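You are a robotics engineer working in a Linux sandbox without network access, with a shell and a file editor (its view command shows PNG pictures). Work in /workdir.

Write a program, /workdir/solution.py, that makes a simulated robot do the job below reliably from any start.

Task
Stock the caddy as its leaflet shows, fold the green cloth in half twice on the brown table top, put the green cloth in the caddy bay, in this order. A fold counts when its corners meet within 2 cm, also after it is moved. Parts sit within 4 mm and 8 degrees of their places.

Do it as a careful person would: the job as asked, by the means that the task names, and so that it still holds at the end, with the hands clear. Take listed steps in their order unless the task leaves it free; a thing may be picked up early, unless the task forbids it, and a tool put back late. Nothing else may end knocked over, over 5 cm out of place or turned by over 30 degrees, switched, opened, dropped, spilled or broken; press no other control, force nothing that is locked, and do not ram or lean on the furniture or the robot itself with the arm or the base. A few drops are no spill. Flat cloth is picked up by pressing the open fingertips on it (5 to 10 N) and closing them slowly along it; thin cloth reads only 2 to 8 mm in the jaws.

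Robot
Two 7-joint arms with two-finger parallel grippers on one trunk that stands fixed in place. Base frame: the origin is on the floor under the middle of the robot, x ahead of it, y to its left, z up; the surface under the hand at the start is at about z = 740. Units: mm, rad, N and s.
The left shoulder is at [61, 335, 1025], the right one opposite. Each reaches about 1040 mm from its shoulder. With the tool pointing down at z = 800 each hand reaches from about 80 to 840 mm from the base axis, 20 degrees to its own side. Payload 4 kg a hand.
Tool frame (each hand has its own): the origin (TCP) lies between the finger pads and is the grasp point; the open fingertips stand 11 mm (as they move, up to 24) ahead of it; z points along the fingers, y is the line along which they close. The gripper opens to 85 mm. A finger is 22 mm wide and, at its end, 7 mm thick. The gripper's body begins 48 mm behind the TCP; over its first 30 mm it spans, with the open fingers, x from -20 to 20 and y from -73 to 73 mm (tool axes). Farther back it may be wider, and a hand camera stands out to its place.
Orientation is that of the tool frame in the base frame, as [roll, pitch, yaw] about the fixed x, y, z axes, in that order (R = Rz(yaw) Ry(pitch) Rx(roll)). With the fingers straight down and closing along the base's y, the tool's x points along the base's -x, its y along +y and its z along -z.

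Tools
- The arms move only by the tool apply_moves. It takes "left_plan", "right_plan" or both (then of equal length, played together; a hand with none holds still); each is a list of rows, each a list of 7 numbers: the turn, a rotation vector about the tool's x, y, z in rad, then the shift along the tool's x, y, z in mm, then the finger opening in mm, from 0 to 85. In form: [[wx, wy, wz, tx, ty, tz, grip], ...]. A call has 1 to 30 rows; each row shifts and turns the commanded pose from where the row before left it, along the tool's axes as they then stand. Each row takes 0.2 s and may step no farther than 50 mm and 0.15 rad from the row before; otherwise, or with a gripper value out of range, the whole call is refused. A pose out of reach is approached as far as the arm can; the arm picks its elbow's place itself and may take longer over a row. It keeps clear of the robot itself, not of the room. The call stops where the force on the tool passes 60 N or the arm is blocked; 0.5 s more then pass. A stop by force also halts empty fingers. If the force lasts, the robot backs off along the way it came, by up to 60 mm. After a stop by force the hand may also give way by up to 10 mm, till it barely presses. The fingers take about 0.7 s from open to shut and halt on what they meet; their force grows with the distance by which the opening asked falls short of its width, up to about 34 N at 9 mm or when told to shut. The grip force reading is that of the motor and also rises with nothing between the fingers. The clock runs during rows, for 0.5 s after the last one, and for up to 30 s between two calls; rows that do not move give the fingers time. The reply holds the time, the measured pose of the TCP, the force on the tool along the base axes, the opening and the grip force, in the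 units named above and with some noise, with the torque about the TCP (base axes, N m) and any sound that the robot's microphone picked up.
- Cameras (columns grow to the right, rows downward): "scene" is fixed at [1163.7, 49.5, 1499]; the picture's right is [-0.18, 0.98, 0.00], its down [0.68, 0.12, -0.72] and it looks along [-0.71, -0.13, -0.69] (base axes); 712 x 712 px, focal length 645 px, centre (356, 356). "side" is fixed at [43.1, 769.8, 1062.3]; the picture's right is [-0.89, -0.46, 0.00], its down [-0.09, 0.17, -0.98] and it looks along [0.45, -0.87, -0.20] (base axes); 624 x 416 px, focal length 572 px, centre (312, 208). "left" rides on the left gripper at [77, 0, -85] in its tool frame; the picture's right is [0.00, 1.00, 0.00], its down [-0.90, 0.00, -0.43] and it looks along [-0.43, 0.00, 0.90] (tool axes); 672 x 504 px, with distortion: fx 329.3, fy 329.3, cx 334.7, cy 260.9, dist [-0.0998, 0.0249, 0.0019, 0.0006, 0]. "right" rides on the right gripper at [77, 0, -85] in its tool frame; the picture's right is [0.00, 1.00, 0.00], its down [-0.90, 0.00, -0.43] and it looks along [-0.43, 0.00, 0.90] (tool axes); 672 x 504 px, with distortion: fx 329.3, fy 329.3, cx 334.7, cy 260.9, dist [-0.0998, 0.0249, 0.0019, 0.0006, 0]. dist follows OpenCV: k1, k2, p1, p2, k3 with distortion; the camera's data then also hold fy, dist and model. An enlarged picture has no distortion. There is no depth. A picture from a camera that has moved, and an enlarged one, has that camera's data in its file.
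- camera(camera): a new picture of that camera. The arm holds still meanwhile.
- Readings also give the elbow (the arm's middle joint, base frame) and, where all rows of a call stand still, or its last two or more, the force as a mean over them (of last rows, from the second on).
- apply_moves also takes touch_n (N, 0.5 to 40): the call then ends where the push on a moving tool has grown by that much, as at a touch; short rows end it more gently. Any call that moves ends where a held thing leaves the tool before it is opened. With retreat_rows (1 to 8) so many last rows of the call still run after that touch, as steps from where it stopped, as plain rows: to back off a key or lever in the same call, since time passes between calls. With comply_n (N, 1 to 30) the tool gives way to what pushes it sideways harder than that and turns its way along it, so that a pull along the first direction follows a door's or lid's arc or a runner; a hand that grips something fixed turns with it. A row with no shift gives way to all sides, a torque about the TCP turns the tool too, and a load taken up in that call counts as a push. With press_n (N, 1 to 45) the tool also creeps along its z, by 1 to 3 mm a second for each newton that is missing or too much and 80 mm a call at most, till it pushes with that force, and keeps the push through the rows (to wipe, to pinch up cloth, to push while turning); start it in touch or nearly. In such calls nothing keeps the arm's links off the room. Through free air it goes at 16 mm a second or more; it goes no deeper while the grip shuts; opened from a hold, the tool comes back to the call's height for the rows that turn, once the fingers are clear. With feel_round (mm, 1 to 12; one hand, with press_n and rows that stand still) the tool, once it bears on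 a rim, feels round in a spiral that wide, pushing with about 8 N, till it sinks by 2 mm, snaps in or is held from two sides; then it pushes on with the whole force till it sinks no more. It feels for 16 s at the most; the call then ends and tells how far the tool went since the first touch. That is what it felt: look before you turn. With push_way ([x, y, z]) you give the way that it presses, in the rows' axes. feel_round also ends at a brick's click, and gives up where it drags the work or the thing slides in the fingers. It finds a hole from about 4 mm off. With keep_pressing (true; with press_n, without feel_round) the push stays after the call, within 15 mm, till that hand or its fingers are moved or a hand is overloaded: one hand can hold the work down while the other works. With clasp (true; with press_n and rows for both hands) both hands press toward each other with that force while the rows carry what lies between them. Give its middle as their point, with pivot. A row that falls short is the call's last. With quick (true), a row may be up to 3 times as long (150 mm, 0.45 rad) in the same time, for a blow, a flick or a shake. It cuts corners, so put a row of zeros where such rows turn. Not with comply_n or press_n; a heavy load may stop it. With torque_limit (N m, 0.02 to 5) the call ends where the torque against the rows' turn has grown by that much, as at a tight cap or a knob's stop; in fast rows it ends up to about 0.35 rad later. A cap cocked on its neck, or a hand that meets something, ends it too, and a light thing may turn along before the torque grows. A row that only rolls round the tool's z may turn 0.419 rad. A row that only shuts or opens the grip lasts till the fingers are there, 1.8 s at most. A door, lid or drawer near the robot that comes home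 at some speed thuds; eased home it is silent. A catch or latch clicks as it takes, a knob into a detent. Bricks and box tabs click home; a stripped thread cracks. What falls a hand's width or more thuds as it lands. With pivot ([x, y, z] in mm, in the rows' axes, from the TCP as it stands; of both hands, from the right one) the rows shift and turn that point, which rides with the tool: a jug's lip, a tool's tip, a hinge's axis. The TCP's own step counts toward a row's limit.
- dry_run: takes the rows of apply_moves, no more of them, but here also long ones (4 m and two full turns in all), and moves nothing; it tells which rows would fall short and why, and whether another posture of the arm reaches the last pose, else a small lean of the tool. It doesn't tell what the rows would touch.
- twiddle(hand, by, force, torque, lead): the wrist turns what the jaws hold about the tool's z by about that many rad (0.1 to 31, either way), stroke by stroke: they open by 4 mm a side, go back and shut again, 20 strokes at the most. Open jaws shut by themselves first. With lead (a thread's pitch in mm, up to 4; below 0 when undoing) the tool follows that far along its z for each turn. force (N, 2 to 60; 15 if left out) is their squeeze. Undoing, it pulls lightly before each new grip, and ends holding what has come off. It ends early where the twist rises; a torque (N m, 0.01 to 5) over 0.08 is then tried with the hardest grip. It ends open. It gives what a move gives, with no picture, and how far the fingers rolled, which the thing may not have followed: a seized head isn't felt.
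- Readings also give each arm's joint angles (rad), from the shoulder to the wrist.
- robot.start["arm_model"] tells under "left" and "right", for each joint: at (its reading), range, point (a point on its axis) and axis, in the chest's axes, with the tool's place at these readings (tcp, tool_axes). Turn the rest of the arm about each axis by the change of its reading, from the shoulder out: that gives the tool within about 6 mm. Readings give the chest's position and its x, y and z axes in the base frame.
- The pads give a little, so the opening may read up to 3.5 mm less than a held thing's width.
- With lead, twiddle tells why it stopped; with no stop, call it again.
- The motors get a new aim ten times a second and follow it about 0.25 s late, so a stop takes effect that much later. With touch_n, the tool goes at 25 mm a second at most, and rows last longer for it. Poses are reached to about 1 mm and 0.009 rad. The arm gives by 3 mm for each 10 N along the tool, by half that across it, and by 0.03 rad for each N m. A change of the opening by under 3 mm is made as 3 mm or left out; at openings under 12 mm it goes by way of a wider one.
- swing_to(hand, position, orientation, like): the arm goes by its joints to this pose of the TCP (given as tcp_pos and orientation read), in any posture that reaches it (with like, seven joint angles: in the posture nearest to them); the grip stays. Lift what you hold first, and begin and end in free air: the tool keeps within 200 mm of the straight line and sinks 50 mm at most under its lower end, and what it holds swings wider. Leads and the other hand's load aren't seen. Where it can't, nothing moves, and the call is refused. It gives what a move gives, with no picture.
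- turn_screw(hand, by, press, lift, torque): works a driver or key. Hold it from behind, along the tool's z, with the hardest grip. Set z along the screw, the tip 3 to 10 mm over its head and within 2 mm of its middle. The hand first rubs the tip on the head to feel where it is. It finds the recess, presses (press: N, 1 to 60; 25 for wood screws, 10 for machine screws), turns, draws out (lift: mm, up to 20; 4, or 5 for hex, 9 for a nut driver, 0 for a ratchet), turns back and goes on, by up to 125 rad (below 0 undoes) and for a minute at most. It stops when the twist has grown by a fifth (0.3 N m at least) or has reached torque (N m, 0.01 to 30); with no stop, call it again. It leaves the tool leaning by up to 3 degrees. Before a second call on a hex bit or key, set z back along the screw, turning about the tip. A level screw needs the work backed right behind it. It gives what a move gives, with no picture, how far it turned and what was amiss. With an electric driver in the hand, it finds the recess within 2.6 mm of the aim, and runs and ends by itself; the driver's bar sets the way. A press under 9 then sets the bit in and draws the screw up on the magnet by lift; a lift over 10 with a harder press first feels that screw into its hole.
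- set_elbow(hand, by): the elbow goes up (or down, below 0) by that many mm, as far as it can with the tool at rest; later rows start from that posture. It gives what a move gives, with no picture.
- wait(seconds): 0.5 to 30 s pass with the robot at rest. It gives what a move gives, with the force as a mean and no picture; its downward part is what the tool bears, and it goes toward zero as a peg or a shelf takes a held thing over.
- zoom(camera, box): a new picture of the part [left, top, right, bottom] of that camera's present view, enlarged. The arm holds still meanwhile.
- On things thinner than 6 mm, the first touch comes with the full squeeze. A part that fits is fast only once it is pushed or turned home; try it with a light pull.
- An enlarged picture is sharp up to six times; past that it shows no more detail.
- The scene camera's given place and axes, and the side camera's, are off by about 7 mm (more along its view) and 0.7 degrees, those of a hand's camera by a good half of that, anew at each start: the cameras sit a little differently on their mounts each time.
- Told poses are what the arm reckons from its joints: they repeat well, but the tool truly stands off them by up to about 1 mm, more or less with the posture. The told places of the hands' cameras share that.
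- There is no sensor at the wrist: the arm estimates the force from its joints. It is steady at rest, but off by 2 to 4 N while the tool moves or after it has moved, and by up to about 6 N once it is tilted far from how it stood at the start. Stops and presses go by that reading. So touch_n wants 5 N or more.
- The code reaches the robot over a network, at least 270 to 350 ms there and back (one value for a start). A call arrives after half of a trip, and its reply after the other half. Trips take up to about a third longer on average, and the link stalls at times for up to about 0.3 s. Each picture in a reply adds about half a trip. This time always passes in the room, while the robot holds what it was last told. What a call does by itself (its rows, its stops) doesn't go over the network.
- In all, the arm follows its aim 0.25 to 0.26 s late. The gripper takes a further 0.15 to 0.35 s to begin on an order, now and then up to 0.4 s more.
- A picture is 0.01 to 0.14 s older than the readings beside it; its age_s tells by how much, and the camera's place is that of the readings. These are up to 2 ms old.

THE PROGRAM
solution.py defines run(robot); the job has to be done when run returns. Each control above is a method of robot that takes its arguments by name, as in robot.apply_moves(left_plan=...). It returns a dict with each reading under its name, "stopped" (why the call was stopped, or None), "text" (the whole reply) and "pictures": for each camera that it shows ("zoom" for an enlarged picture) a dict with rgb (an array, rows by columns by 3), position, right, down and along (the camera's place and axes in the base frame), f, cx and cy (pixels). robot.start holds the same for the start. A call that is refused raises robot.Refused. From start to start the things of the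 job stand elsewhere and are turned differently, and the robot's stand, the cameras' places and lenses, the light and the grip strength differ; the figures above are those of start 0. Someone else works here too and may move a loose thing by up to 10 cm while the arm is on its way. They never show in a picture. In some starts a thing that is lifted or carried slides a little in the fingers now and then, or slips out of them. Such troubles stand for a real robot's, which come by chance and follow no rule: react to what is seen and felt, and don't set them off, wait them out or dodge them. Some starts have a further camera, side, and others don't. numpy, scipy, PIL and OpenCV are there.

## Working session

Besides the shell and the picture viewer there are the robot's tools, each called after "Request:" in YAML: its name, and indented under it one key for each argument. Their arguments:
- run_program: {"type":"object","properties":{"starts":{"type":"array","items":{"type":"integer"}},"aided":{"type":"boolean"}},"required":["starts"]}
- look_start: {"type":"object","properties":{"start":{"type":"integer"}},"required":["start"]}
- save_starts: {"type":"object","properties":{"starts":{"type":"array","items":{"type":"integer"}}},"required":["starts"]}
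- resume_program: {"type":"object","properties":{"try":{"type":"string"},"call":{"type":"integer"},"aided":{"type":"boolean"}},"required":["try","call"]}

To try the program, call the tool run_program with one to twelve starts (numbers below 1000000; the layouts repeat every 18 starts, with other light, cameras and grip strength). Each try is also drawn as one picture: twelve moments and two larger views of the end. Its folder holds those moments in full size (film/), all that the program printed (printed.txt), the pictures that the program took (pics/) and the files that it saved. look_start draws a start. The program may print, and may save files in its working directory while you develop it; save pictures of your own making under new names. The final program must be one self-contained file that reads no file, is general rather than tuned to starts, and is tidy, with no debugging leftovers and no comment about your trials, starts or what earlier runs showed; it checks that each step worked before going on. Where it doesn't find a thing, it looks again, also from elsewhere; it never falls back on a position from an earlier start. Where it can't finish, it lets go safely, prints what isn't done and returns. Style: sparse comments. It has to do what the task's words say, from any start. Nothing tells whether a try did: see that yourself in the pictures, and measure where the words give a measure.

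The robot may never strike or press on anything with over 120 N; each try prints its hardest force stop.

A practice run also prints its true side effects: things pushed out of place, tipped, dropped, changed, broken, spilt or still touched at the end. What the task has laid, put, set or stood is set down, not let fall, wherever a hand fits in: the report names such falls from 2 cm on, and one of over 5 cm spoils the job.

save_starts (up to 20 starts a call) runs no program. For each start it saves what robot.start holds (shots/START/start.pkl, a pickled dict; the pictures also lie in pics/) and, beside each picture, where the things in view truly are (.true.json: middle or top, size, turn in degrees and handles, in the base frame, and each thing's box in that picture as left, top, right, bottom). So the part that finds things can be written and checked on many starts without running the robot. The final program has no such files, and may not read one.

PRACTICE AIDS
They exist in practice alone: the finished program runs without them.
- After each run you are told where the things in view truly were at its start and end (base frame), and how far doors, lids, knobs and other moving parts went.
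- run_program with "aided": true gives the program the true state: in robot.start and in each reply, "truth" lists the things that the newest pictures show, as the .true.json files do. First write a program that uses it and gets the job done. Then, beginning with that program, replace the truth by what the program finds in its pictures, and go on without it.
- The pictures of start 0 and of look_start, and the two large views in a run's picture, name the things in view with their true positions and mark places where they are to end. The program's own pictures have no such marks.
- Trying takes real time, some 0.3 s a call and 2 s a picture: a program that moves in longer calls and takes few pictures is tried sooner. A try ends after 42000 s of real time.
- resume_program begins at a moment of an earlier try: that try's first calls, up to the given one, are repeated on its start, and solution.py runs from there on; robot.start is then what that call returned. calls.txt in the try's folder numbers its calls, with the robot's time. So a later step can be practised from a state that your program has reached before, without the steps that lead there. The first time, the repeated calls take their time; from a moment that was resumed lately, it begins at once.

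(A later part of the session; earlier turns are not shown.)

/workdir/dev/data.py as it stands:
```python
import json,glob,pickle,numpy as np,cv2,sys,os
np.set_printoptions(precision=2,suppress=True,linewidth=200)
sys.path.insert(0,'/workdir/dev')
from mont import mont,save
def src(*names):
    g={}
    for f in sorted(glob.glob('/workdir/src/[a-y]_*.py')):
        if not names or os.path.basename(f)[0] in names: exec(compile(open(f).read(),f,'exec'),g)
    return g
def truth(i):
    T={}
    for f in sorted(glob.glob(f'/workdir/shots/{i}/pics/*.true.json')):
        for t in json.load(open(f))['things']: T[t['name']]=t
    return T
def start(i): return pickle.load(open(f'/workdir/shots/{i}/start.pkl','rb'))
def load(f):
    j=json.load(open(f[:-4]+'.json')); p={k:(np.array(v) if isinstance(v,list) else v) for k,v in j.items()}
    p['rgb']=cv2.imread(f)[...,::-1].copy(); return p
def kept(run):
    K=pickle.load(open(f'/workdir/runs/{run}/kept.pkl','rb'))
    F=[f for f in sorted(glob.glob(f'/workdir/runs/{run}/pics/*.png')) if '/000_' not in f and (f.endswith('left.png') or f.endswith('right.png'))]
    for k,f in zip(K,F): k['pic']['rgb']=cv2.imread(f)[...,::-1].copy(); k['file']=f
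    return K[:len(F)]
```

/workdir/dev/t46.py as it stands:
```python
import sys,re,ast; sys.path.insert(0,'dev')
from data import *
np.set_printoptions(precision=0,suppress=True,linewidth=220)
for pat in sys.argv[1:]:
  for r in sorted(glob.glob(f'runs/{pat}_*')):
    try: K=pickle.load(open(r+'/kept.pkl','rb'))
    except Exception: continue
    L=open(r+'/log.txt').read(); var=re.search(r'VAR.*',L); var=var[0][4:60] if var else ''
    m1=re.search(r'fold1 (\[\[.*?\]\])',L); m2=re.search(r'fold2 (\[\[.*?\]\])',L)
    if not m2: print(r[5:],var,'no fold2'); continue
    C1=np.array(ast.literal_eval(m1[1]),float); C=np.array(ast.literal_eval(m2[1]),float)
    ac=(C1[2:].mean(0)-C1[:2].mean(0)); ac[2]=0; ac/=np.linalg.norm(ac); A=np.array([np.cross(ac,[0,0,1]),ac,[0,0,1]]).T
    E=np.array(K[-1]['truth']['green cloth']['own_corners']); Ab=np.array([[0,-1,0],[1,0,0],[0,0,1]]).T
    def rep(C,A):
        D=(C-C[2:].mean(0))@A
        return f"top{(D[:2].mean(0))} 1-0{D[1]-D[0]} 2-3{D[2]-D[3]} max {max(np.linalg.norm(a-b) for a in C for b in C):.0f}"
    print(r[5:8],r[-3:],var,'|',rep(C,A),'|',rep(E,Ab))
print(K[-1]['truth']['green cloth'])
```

```bash
cd /workdir; ls; ls src dev | head -150; wc -l src/*.py; cat dev/final.sh
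```

```text
__pycache__
dev
pics
runs
shots
solution.py
src
start0
dev:
a.png
ab.py
b.png
build.sh
bx.sh
data.py
e1.py
e2.py
e3.py
e4.py
e5.py
e6.py
e7.py
final.sh
final_032.py
g_fold_017.py
g_fold_020.py
g_fold_021.py
g_fold_022.py
g_fold_030.py
g_fold_033.py
geo.py
kin.py
left.png
lg.py
lib0.py
libx.py
lint.py
mkstate.py
model.py
mont.py
pm.py
pm2.py
pool.py
right.png
s312.png
s313.png
scene0.png
scene1.png
sheet.py
shim.py
state.py
t1.py
t10.py
t11.py
t12.py
t13.py
t14.py
t15.py
t16.py
t17.py
t18.py
t19.py
t2.py
t20.py
t21.py
t22.py
t23.py
t24.py
t25.py
t26.py
t27.py
t28.py
t29.py
t3.py
t30.py
t31.py
t32.py
t33.py
t34.py
t35.py
t36.py
t37.py
t38.py
t39.py
t4.py
t40.py
t41.py
t42.py
t43.py
t44.py
t45.py
t46.py
t47.py
t48.py
t49.py
t5.py
t50.py
t6.py
t7.py
t8.py
t9.py
tab.py
x1.py
x10.py
x11.py
x12.py
x13.py
x2.py
x3.py
x4.py
x5.py
x6.py
x7.py
x8.py
x9.py

src:
a_head.py
b_view.py
c_caddy.py
d_parts.py
d_sheet.py
e_arm.py
f_stock.py
g_fold.py
h_main.py
   62 src/a_head.py
  132 src/b_view.py
  102 src/c_caddy.py
  156 src/d_parts.py
  128 src/d_sheet.py
  207 src/e_arm.py
  382 src/f_stock.py
  319 src/g_fold.py
   22 src/h_main.py
 1510 total
#!/bin/bash
cd /workdir; cat src/[a-y]_*.py | grep -v '#dev$' | sed 's/except Mishap as mishap:/except Mishap:/' > ${1:-solution.py}; python3 -m pyflakes ${1:-solution.py}; python3 -c "compile(open('${1:-solution.py}').read(),'s','exec')"; wc -l ${1:-solution.py}
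```

```bash
cd /workdir; ls -d runs/038*; grep -H -E "FLAP|VAR" runs/038_*/log.txt; python3 dev/t46.py 038
```

```text
runs/038_start330
runs/038_start331
runs/038_start332
runs/038_start333
runs/038_start334
runs/038_start335
runs/038_start336
runs/038_start337
runs/038_start338
runs/038_start339
runs/038_start340
runs/038_start341
runs/038_start330/log.txt:VAR 6 41
runs/038_start330/log.txt:FLAP clamp [[41, -4, -25], [40, 2, -20], [41, -10, -13], [36, -5, -15]]
runs/038_start330/log.txt:FLAP hung [[43, 2, -25], [39, 4, -20], [43, -5, -12], [36, -1, -15]]
runs/038_start330/log.txt:FLAP over [[44, 0, -24], [39, 2, -18], [44, -6, -13], [38, -3, -15]]
runs/038_start330/log.txt:FLAP laid [[44, -4, -24], [38, 7, -19], [32, -24, -13], [36, -7, -16]]
runs/038_start331/log.txt:VAR 7 33
runs/038_start331/log.txt:FLAP clamp [[39, 0, -11], [36, 2, -9], [41, -5, -1], [36, -4, -4]]
runs/038_start331/log.txt:FLAP hung [[39, 5, -12], [35, 5, -9], [42, -6, -2], [37, -1, -4]]
runs/038_start331/log.txt:FLAP over [[39, 7, -12], [33, 7, -9], [43, -6, -1], [38, 1, -2]]
runs/038_start331/log.txt:FLAP laid [[39, 7, -12], [33, 7, -9], [30, -25, -6], [38, 2, -2]]
runs/038_start332/log.txt:VAR 8 41
runs/038_start332/log.txt:FLAP clamp [[41, 0, -23], [36, 2, -21], [43, -10, -15], [37, -7, -16]]
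runs/038_start332/log.txt:FLAP hung [[42, 1, -22], [36, 3, -19], [42, -11, -15], [36, -7, -16]]
runs/038_start332/log.txt:FLAP over [[42, -2, -22], [35, 1, -19], [44, -10, -14], [36, -6, -16]]
runs/038_start332/log.txt:FLAP laid [[38, 10, -19], [34, 8, -19], [31, -21, -21], [38, -1, -16]]
runs/038_start333/log.txt:VAR 9 33
runs/038_start333/log.txt:FLAP clamp [[31, 2, -19], [25, 2, -17], [38, -4, -12], [33, 1, -14]]
runs/038_start333/log.txt:FLAP hung [[31, 2, -19], [25, 2, -17], [38, -1, -12], [33, 0, -15]]
runs/038_start333/log.txt:FLAP over [[31, 2, -19], [23, 2, -17], [40, -1, -13], [34, 0, -15]]
runs/038_start333/log.txt:FLAP laid [[30, 1, -19], [23, 2, -17], [39, -1, -12], [35, 1, -14]]
runs/038_start334/log.txt:VAR 10 41
runs/038_start334/log.txt:FLAP clamp [[43, -1, -24], [35, 2, -24], [41, -8, -17], [35, -4, -19]]
runs/038_start334/log.txt:FLAP hung [[43, -3, -24], [36, 2, -23], [39, -11, -17], [34, -5, -20]]
runs/038_start334/log.txt:FLAP over [[42, -2, -26], [34, 1, -24], [41, -11, -18], [36, -2, -19]]
runs/038_start334/log.txt:FLAP laid [[39, -6, -26], [32, 8, -23], [33, -22, -19], [34, -6, -19]]
runs/038_start335/log.txt:VAR 11 33
runs/038_start335/log.txt:FLAP clamp [[27, 3, -23], [25, 6, -19], [34, -3, -12], [28, 3, -15]]
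runs/038_start335/log.txt:FLAP hung [[27, 3, -25], [24, 5, -18], [34, 0, -13], [28, 2, -16]]
runs/038_start335/log.txt:FLAP over [[27, 2, -25], [24, 2, -18], [35, 0, -13], [29, 1, -17]]
runs/038_start335/log.txt:FLAP laid [[27, 3, -25], [24, 3, -19], [35, 1, -13], [30, 1, -15]]
runs/038_start336/log.txt:VAR 12 33
runs/038_start336/log.txt:FLAP clamp [[35, 4, -24], [32, 8, -20], [35, -6, -11], [30, 0, -13]]
runs/038_start336/log.txt:FLAP hung [[35, 4, -24], [31, 9, -20], [35, -1, -12], [29, 0, -14]]
runs/038_start336/log.txt:FLAP over [[36, 3, -24], [31, 4, -20], [36, -1, -11], [31, 0, -14]]
runs/038_start336/log.txt:FLAP laid [[34, 7, -22], [30, 8, -20], [35, 0, -10], [30, 1, -14]]
runs/038_start337/log.txt:VAR 13 41
runs/038_start338/log.txt:VAR 14 33
runs/038_start338/log.txt:FLAP clamp [[38, 2, -13], [32, 3, -12], [37, -6, -5], [32, 0, -8]]
runs/038_start338/log.txt:FLAP hung [[37, 3, -11], [32, 3, -11], [38, -2, -4], [32, 0, -9]]
runs/038_start338/log.txt:FLAP over [[34, 7, -13], [29, 7, -11], [40, -1, -3], [34, 1, -8]]
runs/038_start338/log.txt:FLAP laid [[34, 8, -13], [28, 8, -12], [37, -11, -8], [33, 1, -8]]
runs/038_start339/log.txt:VAR 15 41
runs/038_start339/log.txt:FLAP clamp [[42, 4, -19], [39, 5, -16], [44, -10, -10], [40, -4, -11]]
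runs/038_start339/log.txt:FLAP hung [[42, 1, -19], [39, 6, -15], [46, -5, -9], [41, -1, -11]]
runs/038_start339/log.txt:FLAP over [[42, 6, -20], [37, 6, -16], [47, -4, -8], [41, 2, -10]]
runs/038_start339/log.txt:FLAP laid [[42, 6, -20], [37, 6, -16], [36, -22, -14], [41, 1, -10]]
runs/038_start340/log.txt:VAR 16 33
runs/038_start340/log.txt:FLAP clamp [[35, 5, -22], [31, 7, -17], [36, -8, -11], [31, 0, -12]]
runs/038_start340/log.txt:FLAP hung [[35, 8, -23], [31, 8, -17], [38, -1, -11], [31, 1, -13]]
runs/038_start340/log.txt:FLAP over [[36, 7, -23], [30, 6, -17], [39, -3, -12], [32, 0, -14]]
runs/038_start340/log.txt:FLAP laid [[34, 10, -23], [29, 9, -17], [37, -10, -13], [32, 1, -13]]
runs/038_start341/log.txt:VAR 17 41
runs/038_start341/log.txt:FLAP clamp [[43, 0, -27], [38, 2, -24], [42, -9, -22], [36, -4, -24]]
runs/038_start341/log.txt:FLAP hung [[42, -4, -27], [38, 3, -24], [42, -8, -23], [36, -4, -25]]
runs/038_start341/log.txt:FLAP over [[43, -3, -27], [37, 2, -23], [41, -14, -23], [36, -6, -23]]
runs/038_start341/log.txt:FLAP laid [[42, -5, -28], [36, 3, -24], [36, -22, -22], [36, -7, -22]]
038 330 6 41 | top[-8. -3.  2.] 1-0[ 7. -2.  4.] 2-3[ 3.  7. -1.] max 14 | top[-2.  3.  4.] 1-0[10. -4.  2.] 2-3[-1.  6. -1.] max 11
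038 331 7 33 | top[ -8. -11.   4.] 1-0[ 6. -0.  3.] 2-3[ 3.  7. -1.] max 19 | top[ 0. -4.  3.] 1-0[ 7. -6.  2.] 2-3[-1.  7. -2.] max 13
038 332 8 41 | top[-5. -7.  2.] 1-0[ 4. -2.  2.] 2-3[ 3.  7. -1.] max 13 | top[5. 0. 2.] 1-0[ 6. -5.  3.] 2-3[-2.  8. -2.] max 12
038 333 9 33 | top[ -5. -12.   4.] 1-0[ 5. -4.  3.] 2-3[ 2.  5. -2.] max 18 | top[ 5. -8.  4.] 1-0[ 5. -8.  1.] 2-3[-1.  7. -2.] max 19
038 334 10 41 | top[-5. -4.  3.] 1-0[ 5. -3.  3.] 2-3[ 2.  5. -1.] max 11 | top[2. 1. 2.] 1-0[ 6. -8.  3.] 2-3[-2.  6. -2.] max 10
038 335 11 33 | top[-8. -9.  3.] 1-0[ 5. -0.  5.] 2-3[ 3.  7. -1.] max 17 | top[ 4. -2.  4.] 1-0[10. -5.  3.] 2-3[-5.  4. -2.] max 14
038 336 12 33 | top[-9.  1.  4.] 1-0[ 4. -1.  2.] 2-3[ 2.  6. -1.] max 12 | top[-4. -2.  4.] 1-0[ 7. -3.  2.] 2-3[ 0.  8. -1.] max 9
038_start337 13 41 no fold2
038 338 14 33 | top[-5. -4.  2.] 1-0[ 3. -5.  2.] 2-3[ 2.  6. -1.] max 12 | top[4. 1. 6.] 1-0[ 5. -7.  1.] 2-3[-3.  3. -2.] max 11
038 339 15 41 | top[-6. -4.  4.] 1-0[ 6. -2.  2.] 2-3[ 2.  5. -2.] max 12 | top[-2. -6.  3.] 1-0[ 7. -6.  3.] 2-3[ 0.  6. -1.] max 13
038 340 16 33 | top[-9. -8.  2.] 1-0[7. 0. 6.] 2-3[ 2.  7. -1.] max 18 | top[-0.  0.  3.] 1-0[ 7. -6.  2.] 2-3[-2.  6. -2.] max 9
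038 341 17 41 | top[-4. -6.  3.] 1-0[ 5. -0.  3.] 2-3[ 3.  7. -1.] max 12 | top[5. 3. 2.] 1-0[ 7. -8.  4.] 2-3[-1.  6. -2.] max 11
{'name': 'green cloth', 'centre': [590.0, -376.0, 755.0], 'corners': [[506.0, -310.0, 752.0], [525.0, -460.0, 763.0], [690.0, -438.0, 747.0], [665.0, -292.0, 748.0]], 'top_z': 774.0, 'own_corners': [[665.0, -292.0, 748.0], [657.0, -299.0, 752.0], [661.0, -290.0, 747.0], [655.0, -291.0, 749.0]], 'lies_open': 0.25}
```

```bash
cd /workdir; cat runs/038_start337/log.txt | cut -c1-260 | head -150; ls runs/038_start337 runs/038_start337/pics
```

```text
VAR 13 41
STEP find the caddy t 0.0 wall 0
    flat filler [0. 0. 1.] 0.96 1.96
    flat roller [0. 0. 1.] 0.75 1.23
    flat stain  [-0.4  0.9  0. ] 0.4 0.57
    lean stain  [0.6 0.7 0.4] 0.43 0.75
   spot [0. 0. 1.] filler pic 2 err [-0.3  0.4  0. ] tilt 0 t 26.4
   spot [0. 0. 1.] roller pic 2 err [4.7 5.8 0. ] tilt 0 t 26.4
   spot None stain  pic 2 err None tilt 0 t 26.4
STEP seat the filler tub t 26.4 wall 82
  grasp merit 59
   measure 1.00 0.97 filler pic 3 err [-0.1  0.1  0. ] tilt 0 t 35.7
   measure 1.00 0.97 filler pic 4 err [ 0.  -0.1  0. ] tilt 0 t 37.5
grip filler tub 48.4 22.9 tilt 0.0 yaw 4.19
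   measure 1.00 0.70 filler pic 5 err [0.7 0.1 0. ] tilt 0 t 43.2
  route 8 48 48 48 48 48 48 48 48 48 48
  in hand [ 0.2 -0.  -0.4] [ 0.1 -0.   0. ] 1.0 48.4
   held filler pic 6 err [0.3 0.3 0. ] tilt 0 t 49.0
  caddy None
STOP stopped in row 10 (right hand): the held thing left the tool; the commanded pose is now the measured one
MISHAP a move was stopped: stopped in row 10 (right hand): the held thing left the tool; the commanded pose is now the measured one
  caddy None
  caddy [-69.5 -20.5   0. ]
    flat filler [0. 1. 0.] 0.79 1.44
    flat roller [0. 0. 1.] 0.82 1.28
    flat stain  [ 1.  -0.2  0. ] 0.48 0.97
    lean stain  [ 1.  -0.3  0.2] 0.4 0.92
   spot [0. 1. 0.] filler pic 11 err [ 0.2 -0.4  0.5] tilt 88 t 69.7
   spot [0. 0. 1.] roller pic 11 err [4.6 3.9 0. ] tilt 0 t 69.7
   spot [ 1.  -0.2  0. ] stain  pic 11 err [-42.6 -97.2 -12.5] tilt 0 t 69.7
  grasp merit 8
   measure 0.77 0.61 filler pic 12 err [2.2 0.8 0.5] tilt 88 t 78.4
   measure 0.70 0.58 filler pic 13 err [1.2 0.4 0.5] tilt 88 t 80.3
grip filler tub 42.0 29.0 tilt 0.0 yaw 3.14
   measure 0.61 0.00 filler pic 14 err [-1.5  0.2  0.5] tilt 89 t 87.2
  route 61 61 61 61 61 61 61 61 61 61 61
STOP stopped in row 7 (right hand): the force on the tool changed by as much as was asked; the commanded pose now lies on the row's line, as far along as the tool got
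  caddy [0.  0.2 0. ]
    flat filler [-1.  0.  0.] 0.47 1.47
    flat roller [0. 0. 1.] 0.82 1.29
    flat stain  [-0.9 -0.3  0. ] 0.48 0.48
    lean stain  [-0.4  0.4  0.8] 0.27 0.86
   spot [-1.  0.  0.] filler pic 17 err [-1.  -0.5  0.5] tilt 88 t 111.1
   spot [0. 0. 1.] roller pic 17 err [2.3 5.5 0. ] tilt 0 t 111.1
   spot [-0.9 -0.3  0. ] stain  pic 17 err [-16.6 322.4 -18.5] tilt 0 t 111.1
  grasp merit 20
   measure 0.55 0.21 filler pic 18 err [0.7 0.5 0.5] tilt 88 t 117.7
MISHAP the filler tub is not where it was
  caddy [-0.1  0.   0. ]
    flat filler [-1.  0.  0.] 0.44 1.44
    flat roller [0. 0. 1.] 0.83 1.49
    flat stain  [-0.6 -0.8  0. ] 0.42 0.56
    lean stain  [-0.4  0.4  0.8] 0.32 0.86
   spot [-1.  0.  0.] filler pic 22 err [-1.4 -0.8  0.5] tilt 88 t 132.5
   spot [0. 0. 1.] roller pic 22 err [1.9 5.2 0. ] tilt 0 t 132.5
   spot None stain  pic 22 err None tilt 0 t 132.5
  grasp merit 20
   measure 0.57 0.21 filler pic 23 err [1.1 0.7 0.5] tilt 88 t 140.7
MISHAP the filler tub is not where it was
  caddy [-0.1  0.1  0. ]
    flat filler [-1.  0.  0.] 0.45 1.45
    flat roller [0. 0. 1.] 0.82 1.27
    flat stain  [-0.6 -0.8  0. ] 0.41 0.59
    lean stain  [-0.4  0.5  0.8] 0.29 0.85
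   spot [-1.  0.  0.] filler pic 27 err [-1.  -0.3  0.5] tilt 88 t 155.4
   spot [0. 0. 1.] roller pic 27 err [2.1 5.8 0. ] tilt 0 t 155.4
   spot None stain  pic 27 err None tilt 0 t 155.4
  grasp merit 20
STOP stopped in row 11 (right hand): the force on the tool changed by as much as was asked; the commanded pose now lies on the row's line, as far along as the tool got
nudge [ 0.1  0.2 -1.8] [ 0.  -1.2  1.5] [-1.   0.2  0. ]
  caddy [ 0.1 -0.1  0. ]
    lean filler [-1.   0.1  0.2] 0.59 1.59
    flat roller [0. 0. 1.] 0.83 1.43
    flat stain  [0.9 0.3 0. ] 0.24 0.39
    lean stain  [-0.6 -0.8  0.2] 0.54 0.69
   spot [-1.   0.1  0.2] filler pic 30 err [-3.6 -0.1 -4.1] tilt 88 t 183.5
   spot [0. 0. 1.] roller pic 30 err [2.  5.4 0. ] tilt 0 t 183.5
   spot None stain  pic 30 err None tilt 0 t 183.5
  grasp merit 20
   measure 0.52 0.24 filler pic 31 err [-2.3  1.  -4.1] tilt 88 t 192.5
MISHAP the filler tub is not where it was
  caddy [0.2 0.1 0. ]
    lean filler [-1.   0.2  0.1] 0.57 1.57
    flat roller [0. 0. 1.] 0.79 1.25
    flat stain  [0. 0. 1.] 0.16 0.16
    lean stain  [-0.4  0.5  0.8] 0.33 0.9
   spot [-1.   0.2  0.1] filler pic 35 err [-0.7  0.3  0. ] tilt 88 t 207.2
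   spot [0. 0. 1.] roller pic 35 err [2.9 5.9 0. ] tilt 0 t 207.2
   spot None stain  pic 35 err None tilt 0 t 207.2
  grasp merit 20
   measure 0.63 0.24 filler pic 36 err [0.2 2.2 0. ] tilt 88 t 216.1
MISHAP the filler tub is not where it was
  caddy [-0.1 -0.   0. ]
    flat filler [-1.   0.1  0. ] 0.45 1.45
    flat roller [0. 0. 1.] 0.82 1.46
    flat stain  [0. 0. 1.] 0.23 0.23
    lean stain  [-0.4  0.5  0.8] 0.24 0.82
   spot [-1.   0.1  0. ] filler pic 40 err [-1.5  0.5  0.5] tilt 88 t 230.7
   spot [0. 0. 1.] roller pic 40 err [2.2 5.  0. ] tilt 0 t 230.7
   spot None stain  pic 40 err None tilt 0 t 230.7
  grasp merit 20
STOP stopped in row 12 (right hand): the force on the tool changed by as much as was asked; the commanded pose now lies on the row's line, as far along as the tool got
nudge [ 0.6 -0.5 -1.9] [ 0.  -0.5  1.6] [ 1.  -0.1  0. ]
  caddy [ 0.1 -0.1  0. ]
    flat filler [-1.   0.1  0. ] 0.46 1.46
    flat roller [0. 0. 1.] 0.82 1.34
    flat stain  [-0.6 -0.8  0. ] 0.16 0.27
    lean stain  [-0.4  0.5  0.8] 0.31 0.89
   spot [-1.   0.1  0. ] filler pic 43 err [-1.5 -0.8  0.5] tilt 88 t 259.6
   spot [0. 0. 1.] roller pic 43 err [2.6 5.4 0. ] tilt 0 t 259.6
   spot None stain  pic 43 err None tilt 0 t 259.6
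  grasp merit 20
   measure 0.52 0.22 filler pic 44 err [ 1.  -0.1  0.5] tilt 88 t 266.6
MISHAP the filler tub is not where it was
  caddy [-0.2  0.1  0. ]
    lean filler [-0.9  0.3  0.1] 0.43 1.29
    flat roller [0. 0. 1.] 0.83 1.5
    flat stain  [-0.6 -0.8  0. ] 0.43 0.6
    lean stain  [-0.3  0.9  0.4] 0.26 0.49
   spot [-0.9  0.3  0.1] filler pic 48 err [-1.7  1.8 -1.8] tilt 88 t 281.2
   spot [0. 0. 1.] roller pic 48 err [2.1 5.6 0. ] tilt 0 t 281.2
   spot None stain  pic 48 err None tilt 0 t 281.2
  grasp merit 20
   measure 0.57 0.26 filler pic 49 err [ 0.2  5.2 -1.8] tilt 88 t 289.1
MISHAP the filler tub is not where it was
  caddy [-0.1 -0.1  0. ]
    lean filler [-1.   0.3  0.1] 0.51 1.5
    flat roller [0. 0. 1.] 0.85 1.51
    flat stain  [ 0.3 -0.9  0. ] 0.27 0.67
    lean stain  [-0.5  0.4  0.8] 0.3 0.78
   spot [-1.   0.3  0.1] filler pic 53 err [-3.1  1.1 -4.7] tilt 88 t 303.3
   spot [0. 0. 1.] roller pic 53 err [1.9 4.7 0. ] tilt 0 t 303.3
   spot None stain  pic 53 err None tilt 0 t 303.3
  grasp merit 20
STOP stopped in row 11 (right hand): the force on the tool changed by as much as was asked; the commanded pose now lies on the row's line, as far along as the tool got
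nudge [0.5 0.6 3.5] [ 1.  -0.3  2.2] [ 1.  -0.2  0. ]
  caddy [0.2 0.  0. ]
    flat filler [-1.   0.1  0. ] 0.47 1.47
    flat roller [0. 0. 1.] 0.79 1.22
    flat stain  [-1.   0.3  0. ] 0.17 0.3
    lean stain  [-0.5  0.5  0.8] 0.31 0.91
   spot [-1.   0.1  0. ] filler pic 56 err [-1.3 -0.8  0.5] tilt 88 t 331.9
   spot [0. 0. 1.] roller pic 56 err [3. 6. 0.] tilt 0 t 331.9
   spot None stain  pic 56 err None tilt 0 t 331.9
  grasp merit 20
   measure 0.57 0.22 filler pic 57 err [ 0.9 -0.1  0.5] tilt 88 t 340.4
MISHAP the filler tub is not where it was
  caddy [0.1 0.1 0. ]
    flat filler [-1.   0.1  0. ] 0.45 1.45
    flat roller [0. 0. 1.] 0.8 1.35
runs/038_start337:
calls.txt
film
film.png
kept.pkl
log.txt
pics
printed.txt
solution.py

runs/038_start337/pics:
000_left.json
000_left.png
000_right.json
000_right.png
000_scene.json
000_scene.png
000_side.json
000_side.png
006_right.json
006_right.png
009_right.json
009_right.png
011_right.json
011_right.png
014_right.json
014_right.png
016_right.json
016_right.png
021_right.json
021_right.png
024_right.json
024_right.png
026_right.json
026_right.png
029_right.json
029_right.png
030_scene.json
030_scene.png
031_side.json
031_side.png
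034_right.json
034_right.png
037_right.json
037_right.png
040_right.json
040_right.png
043_right.json
043_right.png
045_right.json
045_right.png
050_right.json
050_right.png
060_right.json
060_right.png
063_right.json
063_right.png
065_right.json
065_right.png
068_right.json
068_right.png
069_right.json
069_right.png
070_scene.json
070_scene.png
071_side.json
071_side.png
074_right.json
074_right.png
077_right.json
077_right.png
079_right.json
079_right.png
082_right.json
082_right.png
083_right.json
083_right.png
084_scene.json
084_scene.png
085_side.json
085_side.png
088_right.json
088_right.png
091_right.json
091_right.png
093_right.json
093_right.png
101_right.json
101_right.png
103_right.json
103_right.png
105_right.json
105_right.png
108_right.json
108_right.png
109_right.json
109_right.png
110_scene.json
110_scene.png
111_side.json
111_side.png
114_right.json
114_right.png
116_right.json
116_right.png
119_right.json
119_right.png
121_right.json
121_right.png
122_right.json
122_right.png
123_scene.json
123_scene.png
124_side.json
124_side.png
127_right.json
127_right.png
129_right.json
129_right.png
132_right.json
132_right.png
139_right.json
139_right.png
141_right.json
141_right.png
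144_right.json
144_right.png
146_right.json
146_right.png
147_right.json
147_right.png
148_scene.json
148_scene.png
149_side.json
149_side.png
152_right.json
152_right.png
154_right.json
154_right.png
156_right.json
156_right.png
159_right.json
159_right.png
160_right.json
160_right.png
161_scene.json
161_scene.png
162_side.json
162_side.png
165_right.json
165_right.png
167_right.json
167_right.png
169_right.json
169_right.png
176_right.json
176_right.png
178_right.json
178_right.png
181_right.json
181_right.png
183_right.json
183_right.png
184_right.json
184_right.png
185_scene.json
185_scene.png
186_side.json
186_side.png
189_right.json
189_right.png
191_right.json
191_right.png
193_right.json
193_right.png
196_right.json
196_right.png
197_right.json
197_right.png
198_scene.json
198_scene.png
199_side.json
199_side.png
202_right.json
202_right.png
204_right.json
204_right.png
206_right.json
206_right.png
212_scene.json
212_scene.png
213_side.json
213_side.png
```

```bash
cd /workdir; cat src/a_head.py src/b_view.py src/c_caddy.py src/d_parts.py
```

```text
"""Stocks the caddy, folds the green cloth twice and lays it in the caddy's bay."""
from contextlib import suppress
from functools import partial
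from itertools import product

import cv2
import numpy as np
from scipy.ndimage import maximum_filter1d
from scipy.optimize import least_squares
from scipy.spatial.transform import Rotation

X, Y, Z = np.eye(3)
TABLE = 740.0
HANDS = ('left', 'right')


class Failed(Exception):
    """The job cannot go on."""


class Mishap(Failed):
    """A step went wrong, and may be tried again."""


def at(p, z):
    return np.array([p[0], p[1], z], float)


def unit(v):
    return v / np.linalg.norm(v)


def dist(p, q):
    return float(np.hypot(p[0] - q[0], p[1] - q[1]))


def heading(angle):
    return np.array([np.cos(angle), np.sin(angle), 0.0])


def angle_of(v):
    return float(np.arctan2(v[1], v[0]))


def wrap(angle, period=2 * np.pi):
    return (angle + period / 2) % period - period / 2


def rotation(vector):
    return cv2.Rodrigues(np.array(vector, float))[0]


def ring(n):
    a = np.arange(n) * 2 * np.pi / n
    return np.c_[np.cos(a), np.sin(a), 0 * a]


def tip_reach(grip):
    """How far the fingertips stand ahead of the TCP at this opening."""
    return float(np.interp(grip, [0, 15, 30, 40, 50, 55, 71, 85], [24, 23.9, 23.3, 22.1, 20.6, 19.8, 15.8, 11]))


# ---------------------------------------------------------------- pictures

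# Colours, told by log(red / green), log(blue / green) and the log of the brightness against the picture's median.
TONES = {
    'red': lambda a, b, light: (a + b > 0.24) & (a > 0.4),
    'yellow': lambda a, b, light: (2 * a + b < -0.08) & (a > -0.08) & (b < -0.22),
    'grey': lambda a, b, light: (b - a > -0.3) & (b - a < 0.2) & (b > -0.2) & (a > -0.13) & (light < 0.05),
    'blue': lambda a, b, light: (b - a > 0.27) & (b > 0.08),
    'green': lambda a, b, light: (a < -0.04) & (a + b < -0.17),
}
CONTRASTS = {'red': (1, -1.75, 0.75), 'yellow': (-0.6, 1.5, -1), 'grey': (-1, 0, 1), 'blue': (-1, 0, 1)}
MOUNT_SPREAD = np.array([3, 3, 7, 0.005, 0.005, 0.005])


class View:
    """A picture with its camera. `mount` is the camera's shift and turn from its told place."""

    def __init__(self, picture, mount=None, grip=None):
        self.rgb = picture['rgb'].astype(np.float32)
        self.told = np.array(picture['position'], float)
        self.axes = np.array([picture['right'], picture['down'], picture['along']], float).T
        self.focal = np.array([picture['f'], picture.get('fy', picture['f'])], float)
        self.centre = np.array([picture['cx'], picture['cy']], float)
        self.lens = np.array(picture.get('dist', np.zeros(5)), float)
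        self.mount = np.zeros(6) if mount is None else mount
        self.clear = np.pad(np.ones(np.subtract(self.rgb.shape[:2], 4), bool), 2)
        if grip is not None:
            self.clear &= ~self.fingers(grip)
        r, g, b = np.log(cv2.GaussianBlur(self.rgb, (0, 0), 0.8) + 4).transpose(2, 0, 1)
        self.hues, self.shades, self.tones = (r - g, b - g, g - np.median(g)), 40 * np.log(self.rgb + 10), {}

    def pose(self, mount=None):
        mount = self.mount if mount is None else mount
        return self.told + self.axes @ mount[:3], self.axes @ rotation(mount[3:])

    @property
    def eye(self):
        return self.pose()[0]

    def local(self, points):
        eye, axes = self.pose()
        return (np.asarray(points, float) - eye) @ axes

    def project(self, points):
        d = self.local(points)
        depth = np.maximum(d[..., 2], 1.0)
        x, y = d[..., 0] / depth, d[..., 1] / depth
        k1, k2, p1, p2, k3 = self.lens
        r = np.minimum(x * x + y * y, 3.0)
        x, y = x * k + 2 * p1 * x * y + p2 * (r + 2 * x * x), y * k + p1 * (r + 2 * y * y) + 2 * p2 * x * y
        return np.stack([x, y], -1) * self.focal + self.centre

    def ray(self, pixel):
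        """The point one unit ahead of the camera, in its frame, that this pixel shows."""
        matrix = np.array([[self.focal[0], 0, self.centre[0]], [0, self.focal[1], self.centre[1]], [0, 0, 1]])
        return np.append(cv2.undistortPoints(np.array([[pixel]], float), matrix, self.lens), 1.0)

    def sample(self, points, image=None):
        """The picture's values at a two-dimensional array of points."""
        uv = np.clip(self.project(points) - 0.5, -9, 9999).astype(np.float32)
        return cv2.remap(self.rgb if image is None else image, uv, None, cv2.INTER_LINEAR,
                         borderMode=cv2.BORDER_REPLICATE)

    def fingers(self, grip):
        """Mask of the pixels in which a hand camera sees the fingers, with some margin."""
        v, u = np.indices(self.rgb.shape[:2])
        right, down = (u - self.centre[0]) / self.focal[0], (v - self.centre[1]) / self.focal[1]
        right, down = (1 - self.lens[0] * (right ** 2 + down ** 2)) * np.array([right, down])
        inward, mask = np.maximum(0.902 * down + 0.431, 1e-6), False
        for gap in (64, 77, 90):
            y, z = abs(right) * gap / inward, (0.902 - 0.431 * down) * gap / inward - 85
            outer = grip / 2 + np.interp(z, [-45, -38, -10, 10], [70, 44, 30, 19])
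            mask = mask | (z < tip_reach(grip) + 3) & (y > grip / 2 - 4) & (y < outer)
        return mask

    def shows(self, points):
        """Which points lie in the picture and not behind the hand's own fingers."""
        uv = np.clip(np.nan_to_num(self.project(points)), 0, np.subtract(self.clear.shape[::-1], 1)).astype(int)
        return self.clear[uv[..., 1], uv[..., 0]]

    def hull(self, points):
        return cv2.convexHull(self.project(points).astype(np.float32))

    def hidden(self, points, covers):
        """Which points fall within the picture of one of these convex bodies, each given by points."""
        hulls = [self.hull(cover) for cover in covers if self.local(cover)[:, 2].min() > 40]
        return np.array([any(cv2.pointPolygonTest(hull, tuple(pixel), False) > 0 for hull in hulls)
                         for pixel in self.project(points)])

    def lift(self, local, z, mount=None):
        """Where the rays through points in the camera's frame meet the height z."""
        eye, axes = self.pose(mount)
        rays = local @ axes.T
        return eye + rays * ((z - eye[2]) / rays[..., 2])[..., None]

    def tone(self, name):
        """Mask of the pixels that have the named colour."""
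        if name not in self.tones:
            self.tones[name] = TONES[name](*self.hues).astype(np.float32)
        return self.tones[name]

    def contrast(self, name):
        """A grey picture in which the named colour is bright against what surrounds it."""
        return self.rgb @ np.array(CONTRASTS[name], np.float32)

    def edges(self, points, normals, image, reach, least):
        """Finds along each normal where a grey `image` falls, or a colour one changes, most steeply.

        Gives the hits and which of them are sound."""
        def fall(a, b):
            return a - b if image.ndim == 2 else np.linalg.norm(a - b, axis=-1)

        steps = np.linspace(-reach, reach, 41)
        line = points[:, None] + steps[:, None] * normals[:, None]
        values = cv2.GaussianBlur(self.sample(line, image), (9, 1), 1.6)
        slope = fall(values[:, :-2], values[:, 2:])
        best = np.clip(np.argmax(slope, 1), 1, 37)
        rows = np.arange(len(points))
        before, peak, after = (slope[rows, best + k] for k in (-1, 0, 1))
        nudge = np.clip((after - before) / (2 * np.maximum(2 * peak - before - after, 1e-6)), -1, 1)
        hits = points + ((best + nudge - 19) * reach / 20)[:, None] * normals
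        drop = fall(values[rows, np.maximum(best - 7, 0)], values[rows, np.minimum(best + 9, 40)])
        return hits, (drop > least) & (best > 1) & (best < 37) & self.shows(hits)


def grid(low, high, pitch, z):
    """Points of a level grid, indexed [x, y]."""
    x, y = np.meshgrid(np.arange(low[0], high[0], pitch), np.arange(low[1], high[1], pitch), indexing='ij')
    return np.stack([x, y, np.full(x.shape, float(z))], -1)


# ---------------------------------------------------------------- the caddy

class Caddy:
    """The caddy's place. Its own x runs from the block with the holes toward the bay."""
    HALF = (162.5, 100.0)
    BAY = (-86.8, 157.0, 94.4)
    FLOOR, BLOCK, RIM, PEG_TOP = 746.0, 762.0, 770.0, 807.0
    HOLES = ((-127.6, 60.1, 24.4), (-127.6, -62.0, 15.5))
    PEG = (-127.3, -6.0)

    def __init__(self, x, y, turn):
        self.pose = np.array([x, y, turn], float)
        self.centre = np.array([x, y, 0.0])
        self.axes = rotation([0, 0, turn])

    def point(self, x, y, z):
        return self.centre + self.axes @ [x, y, z]

    def own(self, points):
        return (np.asarray(points) - self.centre) @ self.axes

    @property
    def bay(self):
        return self.point((self.BAY[0] + self.BAY[1]) / 2, 0, self.FLOOR)

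    def floor(self, point):
        """The height of what bears a thing at this place."""
        own = self.own(point)
        if max(abs(own[:2]) / self.HALF) > 1:
            return TABLE
        sunk = own[0] > self.BAY[0] or any(dist(own, hole) < hole[2] - 8 for hole in self.HOLES)
        return self.FLOOR if sunk else self.BLOCK

    def outline(self, view):
        """Points on the border of the blue paint as the camera sees it, with their outward normals."""
        (length, width), (near, far, inner) = self.HALF, self.BAY
        sides = [((-length, -85), (-length, 85), (-1, 0), self.BLOCK), ((length, -85), (length, 85), (1, 0), self.RIM),
                 ((near, -70), (near, 70), (1, 0), self.RIM), ((far, -70), (far, 70), (-1, 0), self.RIM)]
        for s in (1, -1):
            sides += [((-75, s * width), (150, s * width), (0, s), self.RIM),
                      ((-155, s * width), (-105, s * width), (0, s), self.BLOCK),
                      ((-65, s * inner), (135, s * inner), (0, -s), self.RIM)]
        rows = [[*p, *n, top, self.FLOOR] for a, b, n, top in sides for p in np.linspace(a, b, 12)]
        rows += [[x + r * n[0], y + r * n[1], -n[0], -n[1], self.BLOCK, self.BLOCK]
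                 for x, y, r in self.HOLES for n in ring(32)]
        rows = np.array(rows)
        points, normals = rows[:, :2] @ self.axes.T[:2] + self.centre, rows[:, 2:4] @ self.axes.T[:2]
        facing = ((view.told - points) * normals).sum(1) > 0
        points[:, 2] = np.where(facing, rows[:, 5], rows[:, 4])
        return points + normals * view.local(points)[:, 2:] * 0.2 / view.focal[0], normals


def spot_caddy(views):
    """Matches the caddy's plan against the blue in the pictures."""
    cells = grid((200, -750), (1050, 600), 4, 764)
    blue = sum(v.sample(cells, v.tone('blue')) * v.shows(cells) for v in views).astype(np.float32)
    patch = grid((-216, -216), (217, 217), 4, 0)
    best = (0, None)
    for turn in np.arange(0, 2 * np.pi, 0.06):
        x, y = np.moveaxis(Caddy(0, 0, turn).own(patch)[..., :2], -1, 0)
        outside = np.maximum(abs(x) - Caddy.HALF[0], abs(y) - Caddy.HALF[1])
        paint = (outside < 4) & ((outside > -11) | (x < Caddy.BAY[0]))
        kernel = paint - 0.6 * (~paint & (outside < 22))
        score = cv2.filter2D(blue, -1, (kernel / paint.sum()).astype(np.float32), borderType=cv2.BORDER_CONSTANT)
        k = np.unravel_index(np.argmax(score), score.shape)
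        if score[k] > best[0]:
            best = (score[k], Caddy(*cells[k][:2], turn))
    return best[1] if best[0] > 0.3 else None


def fit_caddy(caddy, views, reaches, mount=None, covers=()):
    """Snaps the caddy to the pictures' edges, and with it the camera's `mount` if given. None if it won't fit."""
    free = 3 if mount is None else 9
    images = [v.contrast('blue') for v in views]
    for reach in reaches:
        found, expected = [], 0
        for view, image in zip(views, images):
            points, normals = caddy.outline(view)
            shown = view.shows(points) & ~view.hidden(points, covers)
            hits, sound = view.edges(points, normals, image, reach, 18)
            sound &= shown
            expected += ((normals[shown] @ caddy.axes)[:, :2] ** 2).sum(0)
            found.append((view, view.local(hits[sound]), caddy.own(points[sound]), normals[sound] @ caddy.axes))
        if sum(len(f[1]) for f in found) < 20:
            return None

        def misses(x):
            trial, shift = Caddy(*x[:3]), None if mount is None else x[3:]
            return np.concatenate([((trial.own(v.lift(rays, p[:, 2], shift)) - p) * n).sum(1)
                                   for v, rays, p, n in found] + [x[3:] / MOUNT_SPREAD[:free - 3]] * 4)

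        start = caddy.pose if mount is None else np.r_[caddy.pose, mount]
        fit = least_squares(misses, start, loss='cauchy', f_scale=reach / 6,
                            x_scale=np.r_[3, 3, 0.02, MOUNT_SPREAD][:free])
        caddy = Caddy(*fit.x[:3])
        if mount is not None:
            mount[:] = fit.x[3:]
    normals = np.concatenate([f[3] for f in found])
    agreeing = (normals[abs(fit.fun[:len(normals)]) < 1.2, :2] ** 2).sum(0)
    return caddy if np.all(agreeing > np.maximum(0.55 * expected, 4)) else None


# ---------------------------------------------------------------- the parts

class Part:
    """A round part. Its mark is the cylinder (colour, radius, from and to what height) by which it is seen."""

    def __init__(self, name, radius, height, mark, hold, seat):
        self.name, self.radius, self.height = name, radius, height
        self.tone, self.mark = mark[0], mark[1:]
        self.mark_middle, self.hold, self.seat = (mark[2] + mark[3]) / 2, hold, seat
        # A mark that is about as long as it is wide tells nothing of the direction.
        self.shows_axis = abs(mark[3] - mark[2] - 2 * mark[1]) > 20
        self.reversible = seat[2] == Caddy.BLOCK
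        self.entry = Caddy.PEG_TOP if self.reversible else Caddy.BLOCK
        self.foot, self.axis, self.in_camera, self.seated = None, Z, None, False

    def rims(self, foot, axis, mark=None):
        radius, low, high = mark or self.mark
        a = unit(np.cross(axis, X if abs(axis[0]) < 0.7 else Y))
        rim = radius * ring(48) @ np.array([a, np.cross(axis, a), axis])
        return np.r_[foot + low * axis + rim, foot + high * axis + rim]

    def body(self, foot, axis, margin=0):
        return self.rims(foot, axis, (self.radius + margin, -margin, self.height + margin))

    @property
    def standing(self):
        return self.axis[2] > 0.96


def leaflet_parts():
    """The parts in the order of the leaflet's steps, each with its seat in the caddy."""
    return [Part('filler tub', 24.5, 42, ('red', 24.4, 34.2, 41.7), 25, (*Caddy.HOLES[0][:2], Caddy.FLOOR)),
            Part('roller sleeve', 17, 76, ('yellow', 16.7, 1.7, 76.1), 44, (*Caddy.PEG, Caddy.BLOCK)),
            Part('stain bottle', 14.5, 66, ('grey', 10.4, 51.3, 66), 24, (*Caddy.HOLES[1][:2], Caddy.FLOOR))]


def fit_part(view, part, placing, spread, reaches=(5, 2.5, 1.5)):
    """Fits the mark's silhouette; placing(x) gives (foot, axis). Gives them and the share of the edge that agrees."""
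    ways, axes, x = ring(60), view.pose()[1], np.zeros(len(spread))

    def extremes(x):
        rims = part.rims(*placing(x))
        d = view.local(rims)
        out = d / d[:, 2:] @ ways.T
        return rims[out.argmax(0)], out.max(0), d[:, 2].mean()

    for reach in reaches:
        points, _, depth = extremes(x)
        # The glossy cap has no steady colour of its own: close by, any edge will do.
        image = view.shades if part.tone == 'grey' and reach <= 3 else view.contrast(part.tone)
        hits, sound = view.edges(points, ways @ axes.T, image, reach, 7)
        if sound.sum() < 12:
            return (*placing(x), 0.0)
        d = view.local(hits)
        seen = (d / d[:, 2:] * ways).sum(1)
        fit = least_squares(lambda x: np.r_[((extremes(x)[1] - seen) * depth)[sound], x / spread], x,
                            loss='cauchy', f_scale=reach / 5, x_scale=spread)
        x = fit.x
    agree = (abs(fit.fun[:sound.sum()]) < 0.5 + depth / 500).sum() / max(view.shows(points).sum(), 24)
    return (*placing(x), agree)


def guess_part(view, part, floor, leaning):
    """Poses (foot, axis) that would explain a blob of the mark's colour: leaning, or else standing or lying."""
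    if leaning:
        axes = np.concatenate([np.sin(a) * ring(16) + np.cos(a) * Z for a in (0.35, 0.7, 1.0, 1.3)])
        stances = [(None, z, axes) for z in range(755, 840, 7)]
    else:
        stances = [(level, level + rise, axes) for level in (TABLE, Caddy.FLOOR, Caddy.BLOCK)
                   for rise, axes in ((part.mark_middle, [Z]), (part.radius, ring(36)))]
    mask = cv2.morphologyEx(view.tone(part.tone).astype(np.uint8), cv2.MORPH_OPEN, np.ones((3, 3)))
    for contour in cv2.findContours(mask, cv2.RETR_EXTERNAL, cv2.CHAIN_APPROX_SIMPLE)[0]:
        blob = cv2.convexHull(contour).astype(np.float32) + 0.5
        m = cv2.moments(blob)
        if m['m00'] < 40 or cv2.contourArea(contour) < 0.5 * m['m00']:
            continue
        ray = view.ray([m['m10'] / m['m00'], m['m01'] / m['m00']])
        for level, z, axes in stances:
            mark = view.lift(ray, z)
            borne = max(map(floor, mark + 45 * ring(6))) > TABLE if leaning else floor(mark) == level
            if not (borne and 250 < mark[0] < 1050 and abs(mark[1]) < 750 and view.shows(mark)):
                continue
            for axis in axes:
                foot = mark - part.mark_middle * axis
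                if leaning and not -4 < foot[2] - part.radius * np.hypot(*axis[:2]) - TABLE < 30:
                    continue
                shape = view.hull(part.rims(foot, axis))
                common = cv2.intersectConvexConvex(shape, blob)[0]
                if common > (0.35 if leaning else 0.5) * (cv2.contourArea(shape) + m['m00'] - common):
                    yield foot, axis


def evidence(view, part, foot, axis):
    """How much more of the mark's colour the picture has inside its silhouette than just round it."""
    shape = view.hull(part.rims(foot, axis))[:, 0] - 0.5
    low = np.maximum(shape.min(0).astype(int) - 12, 0)
    high = np.maximum(shape.max(0).astype(int) + 13, 0)
    window = np.s_[low[1]:high[1], low[0]:high[0]]
    clear, colour = view.clear[window], view.tone(part.tone)[window]
    if not clear.any():
        return 0.0
    inside = cv2.fillConvexPoly(np.zeros(clear.shape, np.uint8), ((shape - low) * 16).astype(np.int32), 1, shift=4)
    around = clear & (cv2.dilate(inside, np.ones((17, 17))) > cv2.dilate(inside, np.ones((3, 3))))
    inside = clear & (inside > 0)
    if not around.any() or inside.sum() <= 0.4 * cv2.contourArea(shape):
        return 0.0
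    return float(colour[inside].mean() - 1.5 * colour[around].mean())


def flanks(view, part, foot, axis):
    """How far the picture has an edge along both sides of the body, from 0 to 1."""
    side = unit(np.cross(axis, foot - view.eye))
    line = foot + np.linspace(0.08, 0.7, 12)[:, None] * part.height * axis
    share = 1.0
    for way in (side, -side):
        points = line[:, None] + (part.radius + np.linspace(-2.4, 2.4, 5))[:, None] * way
        shades = view.sample(points, view.shades)
        step = np.linalg.norm(shades[:, 2:] - shades[:, :-2], axis=-1).max(1)
        share *= np.mean(np.clip((step - 3) / 8, 0, 1) * view.shows(points[:, 2]))
    return float(share)


def spot_part(views, part, floor):
    """The pose (foot, axis) on which two pictures from different places agree best, or None."""
    def colour(pose):
        scores = sorted(evidence(view, part, *pose) for view in views)
        return (scores[-1] + 2 * scores[-2]) / 3

    def merit(pose):
        return colour(pose) + np.mean([flanks(view, part, *pose) for view in views])

    def moved(pose, turn, shift=0):
        axis = rotation(turn) @ pose[1]
        return pose[0] + part.mark_middle * (pose[1] - axis) + shift, axis

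    def guesses(leaning):
        return [pose for view in views for pose in guess_part(view, part, floor, leaning)]

    def polished(pose):
        for size, way in product((1, 1, 0.5, 0.5), np.eye(6) * np.repeat([0.12, 3], 3)):
            pose = max((moved(pose, k * way[:3], k * way[3:]) for k in (0, size, -size)), key=merit)
        return pose

    best = max(guesses(False), key=lambda pose: colour(pose) + 0.06 * pose[1][2], default=None)
    if best and not best[1][2]:
        best = max((moved(best, a * Z) for a in np.radians(range(0, 360, 5))), key=merit)
    if best: note('    flat', part.name[:6], best[1], round(colour(best), 2), round(merit(best), 2))  #dev
    if not (best and (colour(best) > 0.62 if best[1][2] else merit(best) > 1.2)):
        likely = [pose for pose in guesses(True) if colour(pose) > 0.15]
        leaning = max(map(polished, sorted(likely, key=merit)[-5:]), key=merit, default=None)
        if leaning: note('    lean', part.name[:6], leaning[1], round(colour(leaning), 2), round(merit(leaning), 2))  #dev
        if leaning and merit(leaning) > 1.1 and leaning[1][2] < 0.96:
            best = leaning
        elif not best or colour(best) < 0.45 and merit(best) < 1.0:
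            return None
    return moved(best, np.pi * Z) if part.reversible and best[1][1] > 0 and best[1][2] < 0.1 else best
```

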